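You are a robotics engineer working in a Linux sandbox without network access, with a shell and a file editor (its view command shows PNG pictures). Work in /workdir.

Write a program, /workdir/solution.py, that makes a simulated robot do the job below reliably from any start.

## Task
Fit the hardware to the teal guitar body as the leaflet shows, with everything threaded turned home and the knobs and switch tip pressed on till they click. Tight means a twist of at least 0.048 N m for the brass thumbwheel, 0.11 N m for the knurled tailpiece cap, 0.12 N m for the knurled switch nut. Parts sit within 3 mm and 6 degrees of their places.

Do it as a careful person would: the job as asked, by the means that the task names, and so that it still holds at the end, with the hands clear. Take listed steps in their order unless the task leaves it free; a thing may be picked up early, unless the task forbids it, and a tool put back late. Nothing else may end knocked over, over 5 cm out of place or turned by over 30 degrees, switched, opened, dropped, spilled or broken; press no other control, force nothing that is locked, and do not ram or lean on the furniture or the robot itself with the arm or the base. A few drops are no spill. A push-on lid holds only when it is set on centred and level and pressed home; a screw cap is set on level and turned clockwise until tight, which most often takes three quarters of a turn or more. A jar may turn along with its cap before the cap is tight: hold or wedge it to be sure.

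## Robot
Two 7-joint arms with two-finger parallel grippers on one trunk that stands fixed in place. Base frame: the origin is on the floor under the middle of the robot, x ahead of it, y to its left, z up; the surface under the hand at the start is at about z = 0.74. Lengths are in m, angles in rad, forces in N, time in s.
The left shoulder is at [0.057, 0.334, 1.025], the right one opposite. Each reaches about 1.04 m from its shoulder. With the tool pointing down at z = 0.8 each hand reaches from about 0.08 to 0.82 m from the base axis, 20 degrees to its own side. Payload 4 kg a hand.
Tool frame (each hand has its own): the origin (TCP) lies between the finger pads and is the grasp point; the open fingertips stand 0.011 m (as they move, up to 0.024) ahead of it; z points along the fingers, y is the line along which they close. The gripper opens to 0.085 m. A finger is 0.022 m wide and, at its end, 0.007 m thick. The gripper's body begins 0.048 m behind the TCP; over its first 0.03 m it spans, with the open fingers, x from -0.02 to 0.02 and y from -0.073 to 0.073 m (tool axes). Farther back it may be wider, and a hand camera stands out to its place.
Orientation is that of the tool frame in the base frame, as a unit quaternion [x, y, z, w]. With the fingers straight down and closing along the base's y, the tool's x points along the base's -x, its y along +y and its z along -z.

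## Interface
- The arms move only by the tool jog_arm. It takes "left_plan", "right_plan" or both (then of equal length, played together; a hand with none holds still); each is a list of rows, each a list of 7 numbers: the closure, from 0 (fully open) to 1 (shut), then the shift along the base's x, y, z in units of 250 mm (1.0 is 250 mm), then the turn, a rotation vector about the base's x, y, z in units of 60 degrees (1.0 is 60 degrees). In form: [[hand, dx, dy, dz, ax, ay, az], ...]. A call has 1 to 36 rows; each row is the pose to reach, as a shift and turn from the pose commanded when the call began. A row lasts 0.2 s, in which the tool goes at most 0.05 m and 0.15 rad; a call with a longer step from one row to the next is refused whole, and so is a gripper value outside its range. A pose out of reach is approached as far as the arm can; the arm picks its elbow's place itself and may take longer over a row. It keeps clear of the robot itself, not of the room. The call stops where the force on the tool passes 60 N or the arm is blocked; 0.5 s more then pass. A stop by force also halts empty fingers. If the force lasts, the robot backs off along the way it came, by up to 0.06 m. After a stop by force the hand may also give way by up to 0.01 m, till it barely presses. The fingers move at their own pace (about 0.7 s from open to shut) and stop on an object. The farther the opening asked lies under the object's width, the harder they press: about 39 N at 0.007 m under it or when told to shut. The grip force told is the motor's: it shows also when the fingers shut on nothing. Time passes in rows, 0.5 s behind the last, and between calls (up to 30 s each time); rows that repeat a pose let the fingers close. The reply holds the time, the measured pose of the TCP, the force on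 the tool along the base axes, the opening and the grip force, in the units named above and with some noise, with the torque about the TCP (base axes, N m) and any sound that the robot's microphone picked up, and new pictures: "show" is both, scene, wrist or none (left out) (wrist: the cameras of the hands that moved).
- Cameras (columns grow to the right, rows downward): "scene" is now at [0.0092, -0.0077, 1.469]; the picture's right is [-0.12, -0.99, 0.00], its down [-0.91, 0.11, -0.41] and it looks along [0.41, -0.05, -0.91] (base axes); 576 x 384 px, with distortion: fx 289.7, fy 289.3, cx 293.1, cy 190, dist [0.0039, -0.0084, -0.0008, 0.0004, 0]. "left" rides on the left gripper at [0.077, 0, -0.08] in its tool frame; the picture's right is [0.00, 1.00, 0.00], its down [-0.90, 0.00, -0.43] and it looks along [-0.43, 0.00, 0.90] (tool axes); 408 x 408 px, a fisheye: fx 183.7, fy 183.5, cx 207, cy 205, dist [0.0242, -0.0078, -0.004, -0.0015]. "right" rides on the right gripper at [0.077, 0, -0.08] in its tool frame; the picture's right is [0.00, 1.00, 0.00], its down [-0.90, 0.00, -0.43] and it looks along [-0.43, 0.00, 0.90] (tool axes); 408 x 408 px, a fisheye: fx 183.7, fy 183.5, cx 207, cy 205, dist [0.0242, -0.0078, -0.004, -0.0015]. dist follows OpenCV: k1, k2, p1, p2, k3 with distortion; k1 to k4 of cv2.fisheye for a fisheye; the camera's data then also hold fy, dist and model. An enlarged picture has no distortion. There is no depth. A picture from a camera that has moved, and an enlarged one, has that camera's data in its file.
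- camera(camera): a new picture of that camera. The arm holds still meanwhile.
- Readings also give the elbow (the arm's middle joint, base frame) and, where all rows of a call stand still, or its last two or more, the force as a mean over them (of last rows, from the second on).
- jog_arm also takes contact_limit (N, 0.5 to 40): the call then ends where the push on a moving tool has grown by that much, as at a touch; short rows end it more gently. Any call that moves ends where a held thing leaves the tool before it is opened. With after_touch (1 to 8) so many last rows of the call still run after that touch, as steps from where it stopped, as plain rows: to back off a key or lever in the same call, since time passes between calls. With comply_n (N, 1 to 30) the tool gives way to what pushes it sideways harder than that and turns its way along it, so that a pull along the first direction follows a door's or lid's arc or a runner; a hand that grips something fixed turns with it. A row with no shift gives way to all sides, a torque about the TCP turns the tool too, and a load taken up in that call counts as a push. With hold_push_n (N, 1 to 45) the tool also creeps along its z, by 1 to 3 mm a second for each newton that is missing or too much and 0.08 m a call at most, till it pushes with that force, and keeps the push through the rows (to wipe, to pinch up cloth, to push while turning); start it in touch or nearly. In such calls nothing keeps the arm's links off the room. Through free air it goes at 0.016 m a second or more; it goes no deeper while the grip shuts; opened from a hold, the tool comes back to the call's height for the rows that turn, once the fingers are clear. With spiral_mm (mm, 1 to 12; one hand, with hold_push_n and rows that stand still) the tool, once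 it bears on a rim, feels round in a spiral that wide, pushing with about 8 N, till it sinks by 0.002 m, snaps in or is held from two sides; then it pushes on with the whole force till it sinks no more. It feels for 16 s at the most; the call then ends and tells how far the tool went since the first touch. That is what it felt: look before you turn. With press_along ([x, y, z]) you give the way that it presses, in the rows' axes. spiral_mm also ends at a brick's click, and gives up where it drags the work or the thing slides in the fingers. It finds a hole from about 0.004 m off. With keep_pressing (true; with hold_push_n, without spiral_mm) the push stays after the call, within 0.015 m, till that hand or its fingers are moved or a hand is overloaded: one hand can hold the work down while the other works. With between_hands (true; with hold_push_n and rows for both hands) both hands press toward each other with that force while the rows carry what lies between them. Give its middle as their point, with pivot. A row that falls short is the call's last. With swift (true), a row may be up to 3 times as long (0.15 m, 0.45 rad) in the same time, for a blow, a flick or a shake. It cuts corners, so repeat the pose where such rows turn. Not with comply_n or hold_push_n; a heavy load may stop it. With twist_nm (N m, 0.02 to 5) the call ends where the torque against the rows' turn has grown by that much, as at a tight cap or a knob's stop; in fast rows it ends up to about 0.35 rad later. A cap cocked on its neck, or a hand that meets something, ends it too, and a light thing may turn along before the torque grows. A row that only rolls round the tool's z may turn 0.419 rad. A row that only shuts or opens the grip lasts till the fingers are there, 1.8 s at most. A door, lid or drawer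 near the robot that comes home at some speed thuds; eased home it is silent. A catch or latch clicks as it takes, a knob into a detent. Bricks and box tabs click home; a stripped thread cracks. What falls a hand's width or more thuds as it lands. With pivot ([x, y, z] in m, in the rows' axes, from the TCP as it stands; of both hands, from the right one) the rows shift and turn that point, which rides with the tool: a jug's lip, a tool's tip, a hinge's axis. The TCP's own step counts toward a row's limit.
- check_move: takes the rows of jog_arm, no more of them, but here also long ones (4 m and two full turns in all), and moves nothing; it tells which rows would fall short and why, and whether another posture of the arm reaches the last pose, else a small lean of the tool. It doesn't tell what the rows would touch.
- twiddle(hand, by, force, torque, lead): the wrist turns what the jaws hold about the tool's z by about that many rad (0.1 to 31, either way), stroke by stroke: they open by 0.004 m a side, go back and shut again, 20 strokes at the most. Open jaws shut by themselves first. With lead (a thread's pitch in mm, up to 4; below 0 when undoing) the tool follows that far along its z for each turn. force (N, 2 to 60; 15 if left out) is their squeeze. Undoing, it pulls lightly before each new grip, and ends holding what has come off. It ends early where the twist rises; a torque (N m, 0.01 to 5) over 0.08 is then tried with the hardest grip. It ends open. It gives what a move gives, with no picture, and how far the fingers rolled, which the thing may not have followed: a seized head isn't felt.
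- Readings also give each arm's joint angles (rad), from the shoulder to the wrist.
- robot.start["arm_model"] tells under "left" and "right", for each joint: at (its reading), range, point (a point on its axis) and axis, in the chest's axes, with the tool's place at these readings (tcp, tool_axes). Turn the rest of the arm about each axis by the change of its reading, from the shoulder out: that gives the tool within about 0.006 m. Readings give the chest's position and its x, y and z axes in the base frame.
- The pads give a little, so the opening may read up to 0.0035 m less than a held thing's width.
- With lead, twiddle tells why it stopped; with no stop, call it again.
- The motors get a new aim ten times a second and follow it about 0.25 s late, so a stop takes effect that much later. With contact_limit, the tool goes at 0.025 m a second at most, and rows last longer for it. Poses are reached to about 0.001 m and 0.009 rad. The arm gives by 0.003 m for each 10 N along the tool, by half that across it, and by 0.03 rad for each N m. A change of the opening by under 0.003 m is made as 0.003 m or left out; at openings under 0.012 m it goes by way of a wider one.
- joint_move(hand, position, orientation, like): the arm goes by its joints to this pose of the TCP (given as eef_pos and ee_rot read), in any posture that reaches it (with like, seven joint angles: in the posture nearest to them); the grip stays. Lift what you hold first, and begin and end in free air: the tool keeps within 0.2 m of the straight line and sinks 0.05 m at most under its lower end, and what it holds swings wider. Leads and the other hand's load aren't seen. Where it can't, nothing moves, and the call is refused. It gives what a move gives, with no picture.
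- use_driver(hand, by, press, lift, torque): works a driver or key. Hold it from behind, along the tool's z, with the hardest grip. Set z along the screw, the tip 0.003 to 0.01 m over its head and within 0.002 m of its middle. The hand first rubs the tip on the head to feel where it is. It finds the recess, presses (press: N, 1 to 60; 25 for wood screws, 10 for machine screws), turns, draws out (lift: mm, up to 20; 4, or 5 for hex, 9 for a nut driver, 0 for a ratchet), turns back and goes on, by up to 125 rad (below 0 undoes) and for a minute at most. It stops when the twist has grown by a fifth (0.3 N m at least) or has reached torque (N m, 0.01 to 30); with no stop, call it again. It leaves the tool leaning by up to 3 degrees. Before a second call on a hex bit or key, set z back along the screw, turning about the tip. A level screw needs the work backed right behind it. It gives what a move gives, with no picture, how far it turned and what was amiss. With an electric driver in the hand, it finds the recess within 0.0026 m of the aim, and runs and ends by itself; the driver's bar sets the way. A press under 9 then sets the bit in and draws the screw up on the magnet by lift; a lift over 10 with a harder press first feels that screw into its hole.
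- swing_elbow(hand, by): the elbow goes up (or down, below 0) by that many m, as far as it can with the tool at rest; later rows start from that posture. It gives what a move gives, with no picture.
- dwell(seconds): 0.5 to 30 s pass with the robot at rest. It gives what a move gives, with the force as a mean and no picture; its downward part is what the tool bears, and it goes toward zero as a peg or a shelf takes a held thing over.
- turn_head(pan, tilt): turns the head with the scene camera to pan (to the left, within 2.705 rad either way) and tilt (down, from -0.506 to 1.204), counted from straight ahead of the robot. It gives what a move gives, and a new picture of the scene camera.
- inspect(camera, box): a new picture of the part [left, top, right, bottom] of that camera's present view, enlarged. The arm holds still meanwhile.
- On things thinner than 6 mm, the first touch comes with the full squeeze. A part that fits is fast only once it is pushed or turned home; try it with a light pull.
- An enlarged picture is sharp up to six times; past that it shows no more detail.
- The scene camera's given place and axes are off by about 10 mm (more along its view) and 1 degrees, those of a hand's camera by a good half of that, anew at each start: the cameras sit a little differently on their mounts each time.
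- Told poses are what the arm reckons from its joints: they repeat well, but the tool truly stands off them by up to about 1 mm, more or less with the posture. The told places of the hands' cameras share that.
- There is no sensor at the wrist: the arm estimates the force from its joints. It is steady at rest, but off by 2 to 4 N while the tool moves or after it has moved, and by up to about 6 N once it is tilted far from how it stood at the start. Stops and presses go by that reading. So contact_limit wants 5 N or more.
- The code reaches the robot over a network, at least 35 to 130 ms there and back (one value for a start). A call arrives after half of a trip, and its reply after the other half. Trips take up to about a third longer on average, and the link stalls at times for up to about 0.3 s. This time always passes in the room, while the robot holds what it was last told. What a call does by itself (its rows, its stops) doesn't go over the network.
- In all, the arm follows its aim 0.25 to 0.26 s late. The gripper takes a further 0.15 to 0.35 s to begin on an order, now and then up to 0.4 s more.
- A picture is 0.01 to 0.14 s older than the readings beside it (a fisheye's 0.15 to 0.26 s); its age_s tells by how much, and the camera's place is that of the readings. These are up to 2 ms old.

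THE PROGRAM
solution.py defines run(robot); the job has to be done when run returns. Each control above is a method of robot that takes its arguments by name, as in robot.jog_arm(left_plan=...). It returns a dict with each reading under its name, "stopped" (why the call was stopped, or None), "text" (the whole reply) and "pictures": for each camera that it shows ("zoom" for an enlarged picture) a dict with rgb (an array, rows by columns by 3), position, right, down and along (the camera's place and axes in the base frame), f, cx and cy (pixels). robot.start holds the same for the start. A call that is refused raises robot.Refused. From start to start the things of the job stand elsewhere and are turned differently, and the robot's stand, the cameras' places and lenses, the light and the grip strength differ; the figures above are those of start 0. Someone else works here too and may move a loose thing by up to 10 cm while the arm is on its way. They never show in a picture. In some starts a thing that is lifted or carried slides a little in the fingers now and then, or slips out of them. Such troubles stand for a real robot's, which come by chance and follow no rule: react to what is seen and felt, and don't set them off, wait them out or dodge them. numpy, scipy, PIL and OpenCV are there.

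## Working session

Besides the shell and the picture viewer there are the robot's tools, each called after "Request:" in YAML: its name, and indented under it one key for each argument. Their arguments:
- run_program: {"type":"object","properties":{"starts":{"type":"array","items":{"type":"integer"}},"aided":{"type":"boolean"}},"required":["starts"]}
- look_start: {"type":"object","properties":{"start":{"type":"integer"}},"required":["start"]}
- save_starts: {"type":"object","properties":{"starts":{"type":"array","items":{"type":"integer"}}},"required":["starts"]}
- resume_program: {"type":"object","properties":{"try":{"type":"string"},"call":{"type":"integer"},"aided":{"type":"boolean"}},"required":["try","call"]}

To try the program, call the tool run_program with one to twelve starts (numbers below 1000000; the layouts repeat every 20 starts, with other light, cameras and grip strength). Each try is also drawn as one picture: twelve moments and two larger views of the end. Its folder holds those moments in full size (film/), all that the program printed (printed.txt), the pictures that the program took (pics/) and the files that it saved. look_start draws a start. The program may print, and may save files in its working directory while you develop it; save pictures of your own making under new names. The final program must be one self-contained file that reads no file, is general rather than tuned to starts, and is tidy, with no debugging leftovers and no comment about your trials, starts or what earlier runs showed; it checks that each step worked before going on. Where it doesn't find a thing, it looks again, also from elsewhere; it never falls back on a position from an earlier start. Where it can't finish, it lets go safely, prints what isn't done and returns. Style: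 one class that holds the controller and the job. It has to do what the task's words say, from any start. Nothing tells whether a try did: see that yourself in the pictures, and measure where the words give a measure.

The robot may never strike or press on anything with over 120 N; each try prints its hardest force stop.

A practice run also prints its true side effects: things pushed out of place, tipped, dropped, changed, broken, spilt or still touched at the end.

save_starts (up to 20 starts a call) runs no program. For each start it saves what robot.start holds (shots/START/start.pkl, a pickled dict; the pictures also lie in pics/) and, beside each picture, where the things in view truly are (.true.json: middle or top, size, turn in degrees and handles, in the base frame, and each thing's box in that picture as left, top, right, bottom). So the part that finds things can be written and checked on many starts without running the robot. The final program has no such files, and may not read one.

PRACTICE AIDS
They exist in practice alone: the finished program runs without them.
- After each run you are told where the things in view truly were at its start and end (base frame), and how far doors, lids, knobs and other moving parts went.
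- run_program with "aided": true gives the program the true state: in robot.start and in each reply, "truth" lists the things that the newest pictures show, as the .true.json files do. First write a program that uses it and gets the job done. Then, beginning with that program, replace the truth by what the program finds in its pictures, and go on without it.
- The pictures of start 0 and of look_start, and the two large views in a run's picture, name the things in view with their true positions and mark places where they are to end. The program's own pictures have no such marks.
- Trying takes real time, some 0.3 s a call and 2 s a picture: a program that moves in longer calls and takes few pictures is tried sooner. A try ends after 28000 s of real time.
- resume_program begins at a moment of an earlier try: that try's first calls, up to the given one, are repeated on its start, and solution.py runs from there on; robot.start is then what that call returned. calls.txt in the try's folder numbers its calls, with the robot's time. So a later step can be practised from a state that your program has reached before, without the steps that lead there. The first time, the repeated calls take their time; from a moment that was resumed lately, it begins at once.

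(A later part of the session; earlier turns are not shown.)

```bash
cd /workdir; cat src/core.py src/shapes.py
```

```text
import math
from types import SimpleNamespace as Record

import cv2
import numpy as np
from scipy.spatial.transform import Rotation

# ---------------------------------------------------------------- poses (4x4, mm and rad)

UP = np.array([0.0, 0.0, 1.0])


def pose(p=(0, 0, 0), turn=(0, 0, 0)):
    T = np.eye(4)
    T[:3, :3] = cv2.Rodrigues(np.array(turn, float))[0]
    T[:3, 3] = p
    return T


def shift(x=0.0, y=0.0, z=0.0):
    return pose((x, y, z))


def spin(x=0.0, y=0.0, z=0.0):
    return pose(turn=(x, y, z))


def inverse(T):
    out = np.eye(4)
    out[:3, :3] = T[:3, :3].T
    out[:3, 3] = -T[:3, :3].T @ T[:3, 3]
    return out


def apply(T, points):
    return np.asarray(points, float) @ T[:3, :3].T + T[:3, 3]


def turn_of(T):
    return Rotation.from_matrix(T[:3, :3]).as_rotvec()


def twist_of(T):
    return np.r_[T[:3, 3], turn_of(T)]


def placed(T, p):
    out = T.copy()
    out[:3, 3] = p
    return out


def heading(v):
    return math.atan2(v[1], v[0])


def wrap(angle, period=2 * math.pi):
    return (angle + period / 2) % period - period / 2


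def norm(v):
    return float(np.linalg.norm(v))


# ---------------------------------------------------------------- solids and their edges

def solid(profile, at=(0, 0), core=(0, 0), hollow=False, rims=None, sides=True, knurled=False):
    """A rectangle of half sizes `core`, widened by the radii of `profile`: (radius, height) pairs.

    `rims` lists the profile's corners that show as edges even inside its outline (all of them if left out).
    """
    profile = np.array(profile, float)
    return Record(at=np.array(at, float), core=np.array(core, float), r=profile[:, 0], z=profile[:, 1],
                  hollow=hollow, rims=range(len(profile)) if rims is None else rims, sides=sides, knurled=knurled)


def inside(solids, points, margin=0.0):
    """Which points lie in the solids grown by `margin`; hollow ones cut into those before them."""
    x, y, z = points[..., 0], points[..., 1], points[..., 2]
    hit = np.zeros(x.shape, bool)
    for s in solids:
        grow = -margin if s.hollow else margin
        ends = abs(margin) if s.hollow and margin < 0 else grow
        dx, dy = np.abs(x - s.at[0]) - s.core[0], np.abs(y - s.at[1]) - s.core[1]
        out = np.hypot(np.maximum(dx, 0), np.maximum(dy, 0)) + np.minimum(np.maximum(dx, dy), 0)
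        here = (z >= s.z[0] - ends) & (z <= s.z[-1] + ends) & (out <= np.interp(z, s.z, s.r) + grow)
        hit = hit & ~here if s.hollow else hit | here
    return hit


def rim_samples(s, k, step):
    """Points and tangents round the k-th corner of a solid's profile."""
    r, (a, b) = s.r[k], s.core
    count = max(int(r * math.pi / 2 / step + 0.5), 0 if a or b else 3)
    points, tangents = [], []
    for q, (sx, sy) in enumerate(((1, 1), (-1, 1), (-1, -1), (1, -1))):
        t = (q + (np.arange(count) + 0.5) / max(count, 1)) * math.pi / 2
        points.append(np.c_[sx * a + r * np.cos(t), sy * b + r * np.sin(t)])
        tangents.append(np.c_[-np.sin(t), np.cos(t)])
        half = b if q % 2 else a
        n = int(2 * half / step + 0.5)
        t = ((np.arange(n) + 0.5) / max(n, 1) * 2 - 1) * half
        edge = np.full(n, sx * (a + r) if q % 2 else sy * (b + r))
        points.append(np.c_[edge, t] if q % 2 else np.c_[t, edge])
        tangents.append(np.tile((0.0, 1.0) if q % 2 else (1.0, 0.0), (n, 1)))
    points, tangents = np.vstack(points) + s.at, np.vstack(tangents)
    return np.c_[points, np.full(len(points), s.z[k])], np.c_[tangents, np.zeros(len(points))]


def side_samples(s, eye, step):
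    """Points and tangents along the two outlines that a solid's wall shows from `eye`."""
    points, tangents = [np.zeros((0, 3))], [np.zeros((0, 3))]
    for r0, z0, r1, z1 in zip(s.r, s.z, s.r[1:], s.z[1:]):
        n = int((z1 - z0) / step + 0.3)
        for sign in (1, -1) if n else ():
            corner = s.at
            for _ in range(2):
                d = eye[:2] - corner
                cos = (r0 + (r1 - r0) / (z1 - z0) * (eye[2] - z0)) / max(norm(d), 1e-6)
                angle = heading(d) + sign * math.acos(min(1.0, max(-1.0, cos)))
                out = np.array([math.cos(angle), math.sin(angle)])
                corner = s.at + np.sign(out) * s.core
            if abs(cos) < 0.9:
                a, b = np.r_[corner + r0 * out, z0], np.r_[corner + r1 * out, z1]
                points.append(a + np.outer((np.arange(n) + 0.5) / n, b - a))
                tangents.append(np.tile((b - a) / norm(b - a), (n, 1)))
    return np.vstack(points), np.vstack(tangents)


def horizon_samples(s, k, eye, step):
    """The stretch of a rim that lies on the solid's outline as seen from `eye`."""
    points, tangents = rim_samples(s, k, step)
    ray = eye - points
    out = ray[:, 0] * tangents[:, 1] - ray[:, 1] * tangents[:, 0]
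    r, z = np.r_[-1, s.r, -1], np.r_[s.z[0], s.z, s.z[-1]]
    below, above = (out * (z[i + 1] - z[i]) > ray[:, 2] * (r[i + 1] - r[i]) for i in (k, k + 1))
    return points[below != above], tangents[below != above]


def knurl_samples(s, eye, step):
    """A few of the ridges on a knurled wall that faces `eye`."""
    angles = heading(eye) + np.array([-0.7, -0.25, 0.25, 0.7] if math.hypot(*eye[:2]) > 1.3 * abs(eye[2]) else [])
    points = [(s.r[0] * math.cos(a), s.r[0] * math.sin(a), z) for a in angles for z in np.arange(s.z[0] + 2, s.z[-1] - 1, step)]
    return np.reshape(points, (-1, 3)), np.tile(UP, (len(points), 1))


def all_edges(solids, eye, step):
    pieces = [rim_samples(s, k, step) for s in solids for k in s.rims]
    for s in solids:
        if s.sides and not s.hollow:
            pieces += [horizon_samples(s, k, eye, step) for k in range(len(s.z)) if k not in s.rims]
            pieces += [side_samples(s, eye, step)] + ([knurl_samples(s, eye, step)] if s.knurled else [])
    return np.vstack([p for p, _ in pieces]), np.vstack([t for _, t in pieces])


def hidden(solids, points, eye, margin=-0.15):
    """Which points have one of the solids between them and `eye`."""
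    ray = eye - points
    ray /= np.linalg.norm(ray, axis=1, keepdims=True)
    steps = np.r_[0.6, np.arange(1.2, 20, 1.4), np.geomspace(21, 110, 8)]
    return inside(solids, points[:, None] + ray[:, None] * steps[:, None], margin).any(axis=1)


# ---------------------------------------------------------------- pictures

def camera_pose(picture):
    axes = np.column_stack([picture[k] for k in ("right", "down", "along")])
    u, _, vt = np.linalg.svd(axes)
    T = np.eye(4)
    T[:3, :3], T[:3, 3] = u @ vt, 1000 * np.array(picture["position"])
    return T


def project(lens, points):
    """Pixels of points given in the camera's frame."""
    x, y, z = points[..., 0], points[..., 1], points[..., 2]
    if lens.dist is None:
        scale = 1 / np.maximum(z, 1.0)
    else:
        r = np.maximum(np.hypot(x, y), 1e-9)
        t = np.arctan2(r, z)
        scale = t * (1 + sum(k * t ** (2 * i + 2) for i, k in enumerate(lens.dist))) / r
    return np.stack([lens.cx + lens.fx * x * scale, lens.cy + lens.fy * y * scale], axis=-1)


def lens_of(picture):
    fisheye = picture.get("model") == "fisheye"
    return Record(fx=picture["f"], fy=picture.get("fy", picture["f"]), cx=picture["cx"], cy=picture["cy"],
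                  dist=list(picture["dist"]) if fisheye else None, size=picture["rgb"].shape[1::-1])


def prepare(rgb):
    """The picture smoothed and brought to a common brightness, and the gradient that its grain gives."""
    image = cv2.GaussianBlur(rgb.astype(np.float32), (0, 0), 0.8)
    image *= 130 / max(float(np.percentile(image.max(axis=2), 60)), 60.0)
    slope = np.linalg.norm(image[1:-1, 2:] - image[1:-1, :-2], axis=2) / 2
    return image, float(np.percentile(slope, 40))


def sample(image, pixels):
    flat = pixels.reshape(len(pixels), -1, 2).astype(np.float32)
    values = cv2.remap(image, flat, None, cv2.INTER_LINEAR, borderMode=cv2.BORDER_REPLICATE)
    return values.reshape(pixels.shape[:-1] + image.shape[2:])


def in_frame(lens, pixels, border=2):
    return ((pixels >= border) & (pixels <= np.array(lens.size) - 1 - border)).all(axis=-1)


def edge_strength(view, pixels, normals, reach):
    """How clearly (0 to 1) an edge crosses each normal at every whole pixel within `reach`."""
    along = normals[:, ::-1] * (1, -1)
    across = np.arange(-reach - 2, reach + 3)
    taps = np.linspace(-2.4, 2.4, 5)
    grid = (pixels[:, None, None] + across[:, None, None] * normals[:, None, None]
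            + taps[:, None] * along[:, None, None])
    colours = sample(view.image, grid)
    slope = (colours[:, 2:] - colours[:, :-2]) / 2
    level = np.linalg.norm(slope.mean(axis=2), axis=-1)
    aslant = np.linalg.norm(colours[:, 1:-1, -1] - colours[:, 1:-1, 0], axis=-1) / 4.8
    peak = (level[:, 1:-1] >= level[:, :-2]) & (level[:, 1:-1] > level[:, 2:])
    bend = np.minimum(level[:, :-2] - 2 * level[:, 1:-1] + level[:, 2:], -1e-6)
    offset = across[2:-2] + np.clip((level[:, :-2] - level[:, 2:]) / (2 * bend), -0.5, 0.5)
    clear = np.maximum(level - 0.7 * aslant - 0.6 * view.grain, 0)[:, 1:-1]
    return peak * clear / (clear + 2.0 + view.grain), offset


# ---------------------------------------------------------------- what the things look like (mm)

def block(a, b, corner, z0, z1, **options):
    return solid([(corner, z0), (corner, z1)], core=(a - corner, b - corner), **options)


def drum(r, z0, z1, **options):
    return solid([(r, z0), (r, z1)], **options)


def pin(r, z0, z1, at):
    return solid([(r, z0), (r, z1 - 1), (r - 1, z1)], at=at, rims=[1, 2])


def poles(r, z):
    return [drum(r, z - 0.1, z, at=(10.2 * i - 25.5, y), rims=[1], sides=False) for i in range(6) for y in (9.5, -9.5)]


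def kind(name, hand, solids, half, height, tone, rests, flips=False, bonus=0.0):
    """A sort of part: z is its way up, x its length; `flips` if it is the same upside down."""
    return Record(name=name, hand=hand, solids=solids, half=half, height=height, tone=tone, rests=rests,
                  flips=flips, bonus=bonus, round=half[0] == half[1])


TIPPED = 30
TONES = {"grey": ((0.28, 0.6), (0.85, 1.12), (0.75, 1.15)), "metal": ((0.22, 2), (0.75, 1.15), (0.42, 1.2)),
         "black": ((0, 0.27), (0.75, 1.2), (0.55, 1.3)), "cream": ((0.35, 2), (0.8, 1.08), (0.5, 0.92)),
         "brass": ((0.35, 2), (0.7, 1.05), (0.25, 0.8)), "amber": ((0.35, 2), (0.4, 0.78), (0, 0.27))}
KNOB = [solid([(11.3, 0), (11.9, 0.6), (11.55, 14), (10.2, 16.2)], rims=[0, 3]), drum(5.8, 16.2, 16.6, rims=[1], sides=False),
        drum(3.1, 0, 12, hollow=True, rims=[0])]
PAD = kind("foam pad", "right", [block(32.9, 16.8, 0.5, 0, 11.8)], (33, 17), 12, "grey", (0,), flips=True)
SILVER = kind("silver pickup", "right", [block(34.7, 18.8, 3, 0, 27.5)] + poles(2.45, 27.7), (35, 19), 28, "metal", (0,), bonus=0.15)
BLACK = kind("black pickup", "right", [block(34.9, 18.9, 3, 0, 24.1)]
             + [block(34.9, 9.15, 9.15, 24.1, 27.3, at=(0, y), rims=[1]) for y in (9.5, -9.5)] + poles(2.35, 27.8),
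             (35, 19), 28, "black", (0,), bonus=0.1)
RING = kind("pickup ring", "right", [block(43.8, 23.3, 3, 0, 8.9), block(35.7, 19.7, 2, 0, 8.9, hollow=True)],
            (44, 23.5), 9, "cream", (0,), flips=True, bonus=0.15)
WHEEL = kind("thumbwheel", "left", [drum(8.8, 0, 5), drum(2.65, 0, 5, hollow=True)], (9, 9), 5, "brass", (0,), flips=True)
BRIDGE = kind("saddle bridge", "left", [block(43.8, 6.75, 0.3, 0, 8.8)]
              + [drum(3.15, 0, 8.8, at=(x, 0), hollow=True) for x in (37, -37)], (44, 7), 12, "metal", (0, 90))
BAR = kind("tailpiece", "left", [block(50.7, 8.85, 0.3, 0, 13.7)]
           + [drum(4.6, 0, 13.7, at=(x, 0), hollow=True) for x in (41, -41)], (51, 9), 14, "metal", (0, 90), flips=True)
CAP = kind("tailpiece cap", "left", [drum(7.85, 0, 13.8, knurled=True), drum(4.1, 0, 10, hollow=True, rims=[0])], (8, 8), 14, "metal",
           (0, TIPPED, 90, 180))
JACK = kind("jack plate", "left", [solid([(8.1, 0), (9.6, 1.3), (9.6, 19.5)], rims=[1]),
                                   solid([(16, 19.5), (16, 20.3), (15, 21.6)], rims=[2]), drum(7.5, 21.6, 24.1),
                                   drum(4.6, 24.1, 25.4, rims=[1]), drum(3.2, 10, 25.4, hollow=True, rims=[1])],
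            (16, 16), 25.4, "metal", (0, 71), bonus=0.15)
WASHER = kind("switch washer", "right", [drum(15, 0, 2), drum(6.4, 0, 2, hollow=True)], (15, 15), 2, "cream", (0,), flips=True)
NUT = kind("switch nut", "right", [drum(9.7, 0, 6), drum(6.3, 0, 6, hollow=True)], (10, 10), 6, "metal", (0,), flips=True)
AMBER = kind("amber knob", "left", KNOB, (11.8, 11.8), 16.6, "amber", (0, TIPPED, 90, 180), bonus=0.08)
VOLUME = kind("black knob", "left", KNOB, (11.8, 11.8), 16.6, "black", (0, TIPPED, 90, 180), bonus=0.08)
TIP = kind("switch tip", "right", [solid([(3.8, 0), (5, 4.2), (5, 13.9), (3.8, 17.2)], rims=[0, 3]),
                                   drum(2.1, 0, 10, hollow=True, rims=[0])], (5, 5), 17.2, "cream", (0, 90, 180))

# The body's frame lies in its face: x across, y toward the tail.
BODY_HEIGHT = 43.0
CAVITY_DEPTH = 28.0
BRIDGE_CAVITY, NECK_CAVITY = (0, 29.3), (0, -56.7)
POSTS, STUDS = [(37, 81.3), (-37, 81.3)], [(41, 129.3), (-41, 129.3)]
POTS = [(-114, 133.3), (-118, 85.3), (-104, 38.3), (-90, -8.7)]
SWITCH, JACK_HOLE = (-92, -60.7), (-72, 173.3)
FITTINGS = (
    [s for at in POSTS for s in (drum(5.2, 0, 2.5, at=at, rims=[1], sides=False), pin(2.45, 2.5, 19, at))]
    + [s for at in STUDS for s in (drum(7, 0, 3, at=at, rims=[1], sides=False), pin(3.95, 3, 25, at))]
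    + [s for at in POTS for s in (drum(5.5, 0, 2, at=at, rims=[], sides=False), pin(2.95, 2, 16, at))]
    + [solid([(5.95, 0), (5.95, 7.2), (5.3, 7.9)], at=SWITCH, rims=[0, 2]), drum(3.4, 7.9, 13.4, at=SWITCH, rims=[1]),
       pin(1.95, 13.4, 26, SWITCH)])
RECESSES = (
    [block(36, 20, 3, -CAVITY_DEPTH, 0, at=at, hollow=True, rims=[1]) for at in (BRIDGE_CAVITY, NECK_CAVITY)]
    + [block(28, 37, 3, -15.7, 0, at=(0, -135), hollow=True, rims=[]),
       drum(10.3, -25, 0, at=JACK_HOLE, hollow=True, rims=[1])]
    + [drum(2.1, -15.8, -15.7, at=(x, y), hollow=True, rims=[1]) for x in (18, -18) for y in (-110.7, -152.7)])
BODY = [block(110, 190, 1, -BODY_HEIGHT, 0, rims=[], sides=False)] + RECESSES + FITTINGS
OUTLINE = np.array([
    (-86, 206), (-118, 186), (-138, 166), (-153, 136), (-158, 105), (-154, 71), (-132, 6), (-126, -48), (-131, -119),
    (-124, -148), (-112, -158), (-100, -156), (-74, -128), (-62, -125), (-48, -131), (-40, -146), (-34, -171), (33, -172),
    (43, -156), (58, -160), (69, -172), (78, -200), (92, -219), (108, -212), (119, -198), (128, -170), (128, -142),
    (110, -70), (108, -44), (114, -16), (144, 39), (156, 74), (158, 112), (148, 148), (120, 182), (88, 204), (44, 216),
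    (0, 220), (-55, 214)], float)

BOARD_HEIGHT, STAND_HEIGHT = 8.0, 7.0
BOARD = [block(160, 100, 0.5, 0, BOARD_HEIGHT, rims=[1], sides=False)]
LEAFLET = [block(148.5, 210, 0.5, -3, 0, at=(148.5, 0), rims=[1], sides=False)]
LEAFLET_LEAN = spin(y=-math.pi / 3)


def tip_reach(width):
    """How far the fingertips stand ahead of the TCP."""
    return math.sqrt(59.2 ** 2 - (width / 2 - 4.9) ** 2) - 33.4


def gripper_boxes(width):
    """The hand as boxes in the tool's frame: their low and high corners."""
    y, z = width / 2, tip_reach(width)
    half = [((-11, y, z - 37.5), (11, y + 6.7, z)), ((-7, y + 6, z - 38), (7, y + 11, z - 3)),
            ((-7, y + 6, z - 38), (7, y + 15, z - 9)), ((-14, y + 1, z - 60), (14, y + 19, z - 36)),
            ((-20, y + 1, -60), (20, y + 33, z - 42)), ((-20, 0, -90), (20, max(y + 33, 64), -48))]
    boxes = half + [((lo[0], -hi[1], lo[2]), (hi[0], -lo[1], hi[2])) for lo, hi in half]
    return np.array(boxes + [((-40, -44, -200), (40, 44, -80))], float)


def finger_edges(width):
    """Points and tangents on the edges of the pads that a hand's own camera sees."""
    tip = tip_reach(width)
    back, lines = tip - 37.5, []
    for side in (1, -1):
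        face, seam, outer = (side * (width / 2 + y) for y in (0.05, 1.65, 6.65))
        lines += [((11, seam, back), (11, seam, tip - 5), 14), ((11, outer, back), (11, outer, tip - 5), 14),
                  ((-11, face, back), (-11, face, tip - 5), 14), ((11, face, back), (11, outer, back), 6),
                  ((-6, face, tip), (6, face, tip), 8), ((9.6, face, tip - 1.4), (9.6, outer, tip - 1.4), 6),
                  ((-11, face, back), (-11, seam, back), 2), ((11, face, back), (-11, face, back), 8)]
    points = np.vstack([a + np.outer((np.arange(n) + 0.5) / n, np.subtract(b, a)) for a, b, n in lines])
    tangents = np.vstack([np.tile(np.subtract(b, a) / norm(np.subtract(b, a)), (n, 1)) for a, b, n in lines])
    return points, tangents
```

```bash
cd /workdir; cat src/fit.py src/find.py
```

```text
# ---------------------------------------------------------------- fitting models to pictures
#
# A sighting holds a view, edge samples of a model, and the chain of poses that carries the samples into the
# camera's frame. A link of the chain is a fixed pose or the name of one that is sought.

def chained(chain, sought):
    T = np.eye(4)
    for link in chain:
        T = T @ (sought[link] if isinstance(link, str) else link)
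    return T


def behind_boxes(boxes, eye, points):
    ray = points - eye
    ray = np.where(np.abs(ray) < 1e-9, 1e-9, ray)[:, None]
    a, b = (boxes[:, 0] - eye) / ray, (boxes[:, 1] - eye) / ray
    enter, leave = np.minimum(a, b).max(axis=2), np.maximum(a, b).min(axis=2)
    return ((enter < leave) & (enter < 0.995) & (leave > 0)).any(axis=1)


def sight(view, solids, T, chain=("thing",), step=1.5, others=()):
    """The edges of solids at pose T that this view can show, as a sighting of the poses in `chain`."""
    eye = apply(inverse(T), view.camera[:3, 3])
    points, tangents = all_edges(solids, eye, step)
    keep = in_frame(view.lens, project(view.lens, apply(inverse(view.camera) @ T, points)), -30)
    points, tangents = points[keep], tangents[keep]
    keep = ~hidden(solids, points, eye)
    for other, at in others:
        M = inverse(at) @ T
        keep &= ~hidden(other, apply(M, points), apply(M, eye), margin=0.3)
    M = inverse(view.tool) @ T
    keep &= ~behind_boxes(gripper_boxes(view.width), apply(M, eye), apply(M, points))
    return Record(view=view, points=points[keep], tangents=tangents[keep], chain=[inverse(view.camera), *chain])


def image_edges(view, M, points, tangents):
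    """The samples in the camera's frame, their pixels, the edges' normals there, and which of them can be used."""
    seen = apply(M, points)
    pixels = project(view.lens, seen)
    run = project(view.lens, seen + 0.1 * tangents @ M[:3, :3].T) - pixels
    length = np.linalg.norm(run, axis=1)
    usable = in_frame(view.lens, pixels, 4) & (seen[:, 2] > 20)
    usable &= length > 0.03 * view.lens.fx / np.linalg.norm(seen, axis=1)
    return seen, pixels, run[:, ::-1] * (1, -1) / np.maximum(length, 1e-9)[:, None], usable


def edge_terms(sighting, M, reach):
    """For each usable sample: where it is, how its pixel follows it, how far off its edge lies, and a weight."""
    view = sighting.view
    seen, pixels, normals, usable = image_edges(view, M, sighting.points, sighting.tangents)
    if usable.sum() < 3:
        return None
    seen, pixels, normals = seen[usable], pixels[usable], normals[usable]
    slope = np.column_stack([((project(view.lens, seen + d) - pixels) * normals).sum(axis=1) / 0.01 for d in 0.01 * np.eye(3)])
    scale = np.linalg.norm(slope, axis=1)
    span = np.maximum(reach * scale, 1.5)
    strength, offset = edge_strength(view, pixels, normals, int(min(np.median(span), 40)) + 1)
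    best = np.arange(len(seen)), (strength ** 2 * np.exp(-0.5 * (offset / (0.6 * span[:, None])) ** 2)).argmax(axis=1)
    miss, strength = offset[best], strength[best]
    return Record(seen=seen, slope=slope, miss=miss, usable=usable,
                  weight=strength ** 2 / (1 + (miss / (0.35 * span)) ** 2) ** 2,
                  support=np.minimum(1.25 * strength, 1) * np.exp(-0.5 * (miss / np.maximum(0.4 * scale, 1.0)) ** 2))


def adjust(sightings, sought, priors, reaches):
    """Moves the sought poses till the models' edges lie on those in the pictures, looking less far each round.

    `priors` gives for each of them a pose and its spread along and about that pose's own axes.
    """
    sought = dict(sought)
    column = {name: slice(6 * i, 6 * i + 6) for i, name in enumerate(priors)}
    for reach in reaches:
        A, b = np.zeros((6 * len(priors),) * 2), np.zeros(6 * len(priors))
        for name, (centre, spread) in priors.items():
            stiffness = np.diag(1 / np.square(spread)) if np.ndim(spread) == 1 else spread
            A[column[name], column[name]] += stiffness
            b[column[name]] += stiffness @ twist_of(inverse(sought[name]) @ centre)
        for s in sightings:
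            terms = edge_terms(s, chained(s.chain, sought), reach)
            if terms is None:
                continue
            J = np.zeros((len(terms.miss), len(b)))
            for i, link in enumerate(s.chain):
                if isinstance(link, str) and link in column:
                    M = chained(s.chain[:i + 1], sought)
                    slope = terms.slope @ M[:3, :3]
                    J[:, column[link]] = np.c_[slope, np.cross(apply(inverse(M), terms.seen), slope)]
            weight = terms.weight / max(1.0, reach ** 2)
            A += J.T @ (J * weight[:, None])
            b += J.T @ (weight * terms.miss)
        step = np.linalg.solve(A, b)
        for name in priors:
            sought[name] = sought[name] @ pose(step[column[name]][:3], step[column[name]][3:])
    return sought


def support(sightings, sought):
    """The share of the models' edges that the pictures bear out."""
    terms = [edge_terms(s, chained(s.chain, sought), 0.6) for s in sightings]
    found = [t.support for t in terms if t is not None]
    return float(np.concatenate(found).sum() / max(sum(map(len, found)), 20)) if found else 0.0


def edge_field(view, angle, tolerance):
    """How strongly each pixel has an edge with its normal at `angle` within `tolerance` pixels."""
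    if not hasattr(view, "field"):
        gx, gy = (cv2.Sobel(view.image, cv2.CV_32F, *d) / 8 for d in ((1, 0), (0, 1)))
        c, s = (cv2.GaussianBlur(v.sum(axis=2), (0, 0), 1.0) for v in (gx * gx - gy * gy, 2 * gx * gy))
        power = np.hypot(c, s) + 1e-6
        level = np.sqrt(power)
        ridge = level > 0.8 * cv2.dilate(level, np.ones((3, 3), np.uint8))
        clear = np.maximum(level - 0.8 * view.grain - 0.5, 0) * ridge
        view.field = c / power, s / power, clear / (clear + 1.5 + view.grain)
    c, s, clear = view.field
    field = clear * np.clip(2.2 * (c * math.cos(2 * angle) + s * math.sin(2 * angle)) - 1.0, 0, 1)
    size = 2 * max(int(round(tolerance)), 1) + 1
    field = cv2.dilate(field.astype(np.float32), cv2.getStructuringElement(cv2.MORPH_ELLIPSE, (size, size)))
    return cv2.blur(field, (size // 2 * 2 - 1,) * 2)


def best_move(sightings, sought, name, turns, shifts, tolerance):
    """Tries every turn with every shift on one sought pose, in its own axes, and gives the best."""
    scores = np.zeros((len(turns), len(shifts)))
    for s in sightings:
        distance = np.linalg.norm(apply(chained(s.chain, sought), s.points), axis=1).mean() if len(s.points) else 1e9
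        fields = np.stack([edge_field(s.view, k * math.pi / 8, tolerance * s.view.lens.fx / distance) for k in range(8)])
        lead = chained(s.chain[:[isinstance(link, str) and link == name for link in s.chain].index(True) + 1], sought)
        for i, turn in enumerate(turns):
            M = chained(s.chain, {**sought, name: sought[name] @ turn})
            seen, _, normals, _ = image_edges(s.view, M, s.points, s.tangents)
            bins = np.round(np.arctan2(normals[:, 1], normals[:, 0]) * 8 / math.pi).astype(int) % 8
            pixels = project(s.view.lens, (seen + (shifts @ lead[:3, :3].T)[:, None]).astype(np.float32))
            u, v = np.clip(np.round(pixels), 0, np.array(s.view.lens.size) - 1).astype(int).transpose(2, 0, 1)
            scores[i] += (fields[bins, v, u] * in_frame(s.view.lens, pixels)).sum(axis=1)
    i, j = np.unravel_index(scores.argmax(), scores.shape)
    return sought[name] @ shift(*shifts[j]) @ turns[i]


def lattice(x, y, z, step):
    axes = [step * np.arange(-int(n / step), int(n / step) + 1) for n in (x, y, z)]
    return np.stack(np.meshgrid(*axes), axis=-1).reshape(-1, 3)




# ---------------------------------------------------------------- searching the bench
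#
# A chart lays pictures from several places flat on the bench. An edge at some height falls on the same spot
# from all of them only in the chart's layer for that height.

MARGIN = 60


def chart_of(views, low, high, level):
    low, size = np.floor(low) - MARGIN, np.ceil(np.subtract(high, low)).astype(int) + 2 * MARGIN
    x, y = np.meshgrid(*(low[i] + np.arange(2 * size[i], dtype=np.float32) / 2 for i in (0, 1)), indexing="ij")
    ground, stations = np.dstack([x, y, np.full_like(x, level)]), {}
    for view in views:
        M = inverse(view.camera)
        rows, columns = np.nonzero(in_frame(view.lens, project(view.lens, apply(M, ground[::16, ::16]))))
        if not len(rows):
            continue
        part = tuple(slice(max(16 * v.min() - 16, 0), 16 * v.max() + 32) for v in (rows, columns))
        pixels = project(view.lens, apply(M, ground[part]))
        flat, seen = Record(image=sample(view.image, pixels), grain=view.grain), in_frame(view.lens, pixels, 4)
        fields = stations.setdefault(view.stop, (view.camera[:3, 3], np.zeros((8, *size), np.float32)))[1]
        for k in range(8):
            field = (edge_field(flat, -k * math.pi / 8, 2) * seen)[::2, ::2]
            kept = fields[k, part[0].start // 2:, part[1].start // 2:][:field.shape[0], :field.shape[1]]
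            np.maximum(kept, field, out=kept)
    for _, fields in stations.values():
        fields -= 0.6 * np.stack([cv2.GaussianBlur(f, (0, 0), 4) for f in fields])
    return Record(low=low, size=size, level=level, stations=list(stations.values()), layers={})


def layer(chart, z):
    if z not in chart.layers:
        total = np.zeros((8, *chart.size), np.float32)
        for eye, fields in chart.stations:
            scale = (eye[2] - chart.level) / (eye[2] - z)
            x, y = (eye[:2] - chart.low) * (1 - scale)
            for k in range(8):
                total[k] += cv2.warpAffine(fields[k], np.array([[scale, 0, y], [0, scale, x]]), tuple(chart.size[::-1]),
                                           flags=cv2.INTER_LINEAR | cv2.WARP_INVERSE_MAP)
        chart.layers[z] = (total * (120 / len(chart.stations))).astype(np.int8)
    return chart.layers[z]


def match(chart, points, tangents, margin):
    """For each spot of the chart, how well it shows these edges when they are shifted there."""
    rows, columns = chart.size - 2 * margin
    total = np.zeros((rows, columns), np.int16)
    bins = np.round(np.arctan2(tangents[:, 1], tangents[:, 0]) * 8 / math.pi).astype(int) % 8
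    for (i, j), z, k in zip(np.round(points[:, :2]).astype(int) + margin, np.round(points[:, 2] / 2) * 2, bins):
        total += layer(chart, z)[k, i:i + rows, j:j + columns]
    return total * np.float32(1 / (120 * len(points)))


def best_matches(chart, points, tangents, turns, count, apart, margin=np.array([MARGIN, MARGIN])):
    best, which = np.full(chart.size - 2 * margin, -1, np.float32), np.zeros(chart.size - 2 * margin, int)
    for n, M in enumerate(turns):
        score = match(chart, apply(M, points), tangents @ M[:3, :3].T, margin)
        np.putmask(which, score > best, n)
        np.maximum(best, score, out=best)
    found = []
    for _ in range(count):
        i, j = np.unravel_index(best.argmax(), best.shape)
        found.append(shift(*(chart.low + margin + (i, j))) @ turns[which[i, j]])
        cv2.circle(best, (int(j), int(i)), int(apart), -1, -1)
    return found


def middle_of(kind, T):
    return apply(T, (0, 0, kind.height / 2))


def outline_of(kind, T):
    """Points on a part's outer edges."""
    return apply(T, np.vstack([rim_samples(s, k, 3.0)[0] for s in kind.solids if not s.hollow for k in range(len(s.z))]))


def tilt_of(T):
    return math.acos(min(1.0, max(-1.0, T[2, 2])))


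def resting(kind, tilt):
    """A part tipped about its length, with its middle over the origin and its lowest point at height 0."""
    T = spin(x=math.radians(tilt)) @ shift(z=-kind.height / 2)
    return shift(z=-outline_of(kind, T)[:, 2].min()) @ T


def seen_from_above(kind, T, count=56):
    """The nearly level edges that a part shows from above."""
    eye = apply(inverse(T), (0, 0, 2000))
    points, tangents = all_edges(kind.solids, eye, 1.0)
    keep = ~hidden(kind.solids, points, eye, -0.4) & (np.abs(tangents @ T[2, :3]) < 0.6)
    pick = np.unique(np.linspace(0, keep.sum() - 1, count).astype(int))
    return apply(T, points[keep][pick]), tangents[keep][pick] @ T[:3, :3].T


def candidates(chart, kind, tilt, floors, count):
    """The likeliest places for a kind of part in one way of resting."""
    rest = resting(kind, tilt)
    points, tangents = seen_from_above(kind, rest)
    span = 180 if not kind.round else 360 if tilt % 180 else 1
    turns = [shift(z=z) @ spin(z=a) for z in floors for a in np.radians(np.arange(0, span, 15 if kind.round else 3))]
    return [T @ rest for T in best_matches(chart, points, tangents, turns, count, max(kind.half[1], 6))]


def showing(views, kind, T):
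    """From each place, the view that shows a part best, and another if it is cut off in that."""
    points, ranked = outline_of(kind, T), {}
    for view in views:
        seen = apply(inverse(view.camera), points)
        share, sharpness = in_frame(view.lens, project(view.lens, seen)).mean(), view.lens.fx / norm(seen[0])
        if share > 0.2 and sharpness > 0.9:
            ranked.setdefault(view.stop, []).append((share * sharpness, share, view))
    ranked = [sorted(some, key=lambda entry: -entry[0]) for some in ranked.values()]
    return [entry[2] for some in ranked for entry in some[:1 if some[0][1] > 0.85 else 2]]


def fit_part(kind, T, views, level=False, reaches=(3, 2.2, 1.5, 1, 0.7), others=()):
    """A part's pose fitted to views from where it is roughly known, and how well they bear it out."""
    centre = shift(*middle_of(kind, T))
    link, found = inverse(centre) @ T, {"thing": centre}
    spread = np.array([4, 4, 1, 3e-4, 3e-4, 0.1] if level else [4, 4, 4, 0.2, 0.2, 0.1])
    stiffness = np.diag(spread ** -2.0)
    if kind.round:
        stiffness[3:, 3:] += 1e6 * np.outer(T[:3, 2], T[:3, 2])
    for some in (reaches[:2], reaches[2:]):
        seen = [sight(view, kind.solids, found["thing"] @ link, ("thing", link), 1.2 if kind.round else 2.5, others)
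                for view in views]
        found = adjust(seen, found, {"thing": (centre, stiffness)}, some)
    return found["thing"] @ link, support(seen, found)


def colour_of(kind, T, views):
    """A part's red, green and blue in the view that shows it with the least glare."""
    points = lattice(*kind.half, kind.height / 2, kind.half[1] / 7) + (0, 0, kind.height / 2)
    points = apply(T, points[inside(kind.solids, points, -0.7)][::3])
    colours = [np.full(3, 255.0)]
    for view in views:
        pixels = project(view.lens, apply(inverse(view.camera), points))
        if in_frame(view.lens, pixels).mean() > 0.2:
            colours.append(np.median(sample(view.image, pixels[in_frame(view.lens, pixels)]), axis=0))
    return min(colours, key=sum) + 1


def off_colour(kind, colour):
    """From 0 if a colour suits a kind of part, to 1 if it can't be one."""
    (low, high), value = np.array(TONES[kind.tone]).T, np.array([colour[0] / 250, *(colour[1:] / colour[0])])
    return float(min(np.maximum(np.maximum(low - value, value - high), 0).sum() / 0.15, 1))


def lying_level(kind, T, tilt, floor):
    """The pose nearest to T in which a part rests squarely on a floor."""
    way = heading(T[:3, 2]) + math.pi / 2 if 0 < tilt < 180 else heading(T[:3, 0])
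    return shift(*middle_of(kind, T)[:2], floor) @ spin(z=way) @ resting(kind, tilt)


def settle(kind, T, views, floors, others=()):
    """Fits a part from each way in which it may be resting near T: the best pose and its support."""
    tilt = min(kind.rests, key=lambda rest: abs(rest - math.degrees(tilt_of(T))))
    tries = [(T, False)] + [(lying_level(kind, T, tilt, floor), True) for floor in floors if tilt != TIPPED]
    if not kind.round:
        middle = shift(*middle_of(kind, T)[:2], floors[0] + kind.height / 2 + 5)
        flat = inverse(middle) @ lying_level(kind, T, tilt, floors[0] + 5)
        tries += [(middle @ spin(0.15 * math.cos(a), 0.15 * math.sin(a)) @ flat, False) for a in np.arange(8) * math.pi / 4]
    fits = [(*fit_part(kind, start, views, level, others=others), level) for start, level in tries]
    return max(fits, key=lambda fit: fit[1] + 0.04 * fit[2])[:2]


def overlap(a, b):
    """Whether two parts cover some of the same bench."""
    hulls = [cv2.convexHull(np.float32(outline_of(p.kind, p.pose)[:, :2])) for p in (a, b)]
    return cv2.intersectConvexConvex(*hulls)[0] > 0.2 * min(map(cv2.contourArea, hulls))


def find_parts(chart, views, wanted, floors, known=(), barred=lambda p: False):
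    """Picks out the wanted kinds of part in a chart, clear of the known ones."""
    pool = []
    for kind in {kind.name: kind for kind in wanted}.values():
        levels = floors + [floors[0] + STAND_HEIGHT + BOARD_HEIGHT] * (kind.height < 7) + [floors[0] + 4] * (not kind.round)
        for tilt in kind.rests:
            for T in candidates(chart, kind, tilt, levels, 10 if kind.round else 5):
                part, near = Record(kind=kind, pose=T), showing(views, kind, T)
                if near and not barred(middle_of(kind, T)) and off_colour(kind, colour_of(kind, T, near)) < 1:
                    part.pose, part.support = fit_part(kind, T, near)
                    part.doubt = 0.4 * off_colour(kind, colour_of(kind, part.pose, near)) + 0.04 * (tilt > 0) + 0.12 * (tilt == 180) - kind.bonus
                    part.levels, part.settled = levels, False
                    pool.append(part)
    found, wanted = [], [kind.name for kind in wanted]
    while pool:
        part = max(pool, key=lambda p: p.support - p.doubt + 0.15 * (not p.settled))
        if not part.settled:
            part.pose, part.support = settle(part.kind, part.pose, showing(views, part.kind, part.pose), part.levels)
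            part.settled = True
            continue
        if part.support - part.doubt < 0.38:
            break
        pool = [p for p in pool if p is not part]
        if not any(overlap(part, other) for other in known):
            found.append(part)
            wanted.remove(part.kind.name)
            pool = [p for p in pool if p.kind.name in wanted and not overlap(p, part)]
    return found


def find_board(chart, views, table):
    points, tangents = rim_samples(BOARD[0], 1, 6.0)
    turns = [shift(z=table) @ spin(z=a) for a in np.radians(np.arange(-7, 7.1, 0.7))]
    T = best_matches(chart, points, tangents, turns, 1, 1, np.array([176, 124]))[0]
    seen = [sight(view, BOARD, T, step=4.0) for view in views]
    found = adjust(seen, {"thing": T}, {"thing": (T, [4, 4, 2, 1e-5, 1e-5, 0.02])}, (2, 1.5, 1, 0.7))
    return found["thing"], support(seen, found)
```

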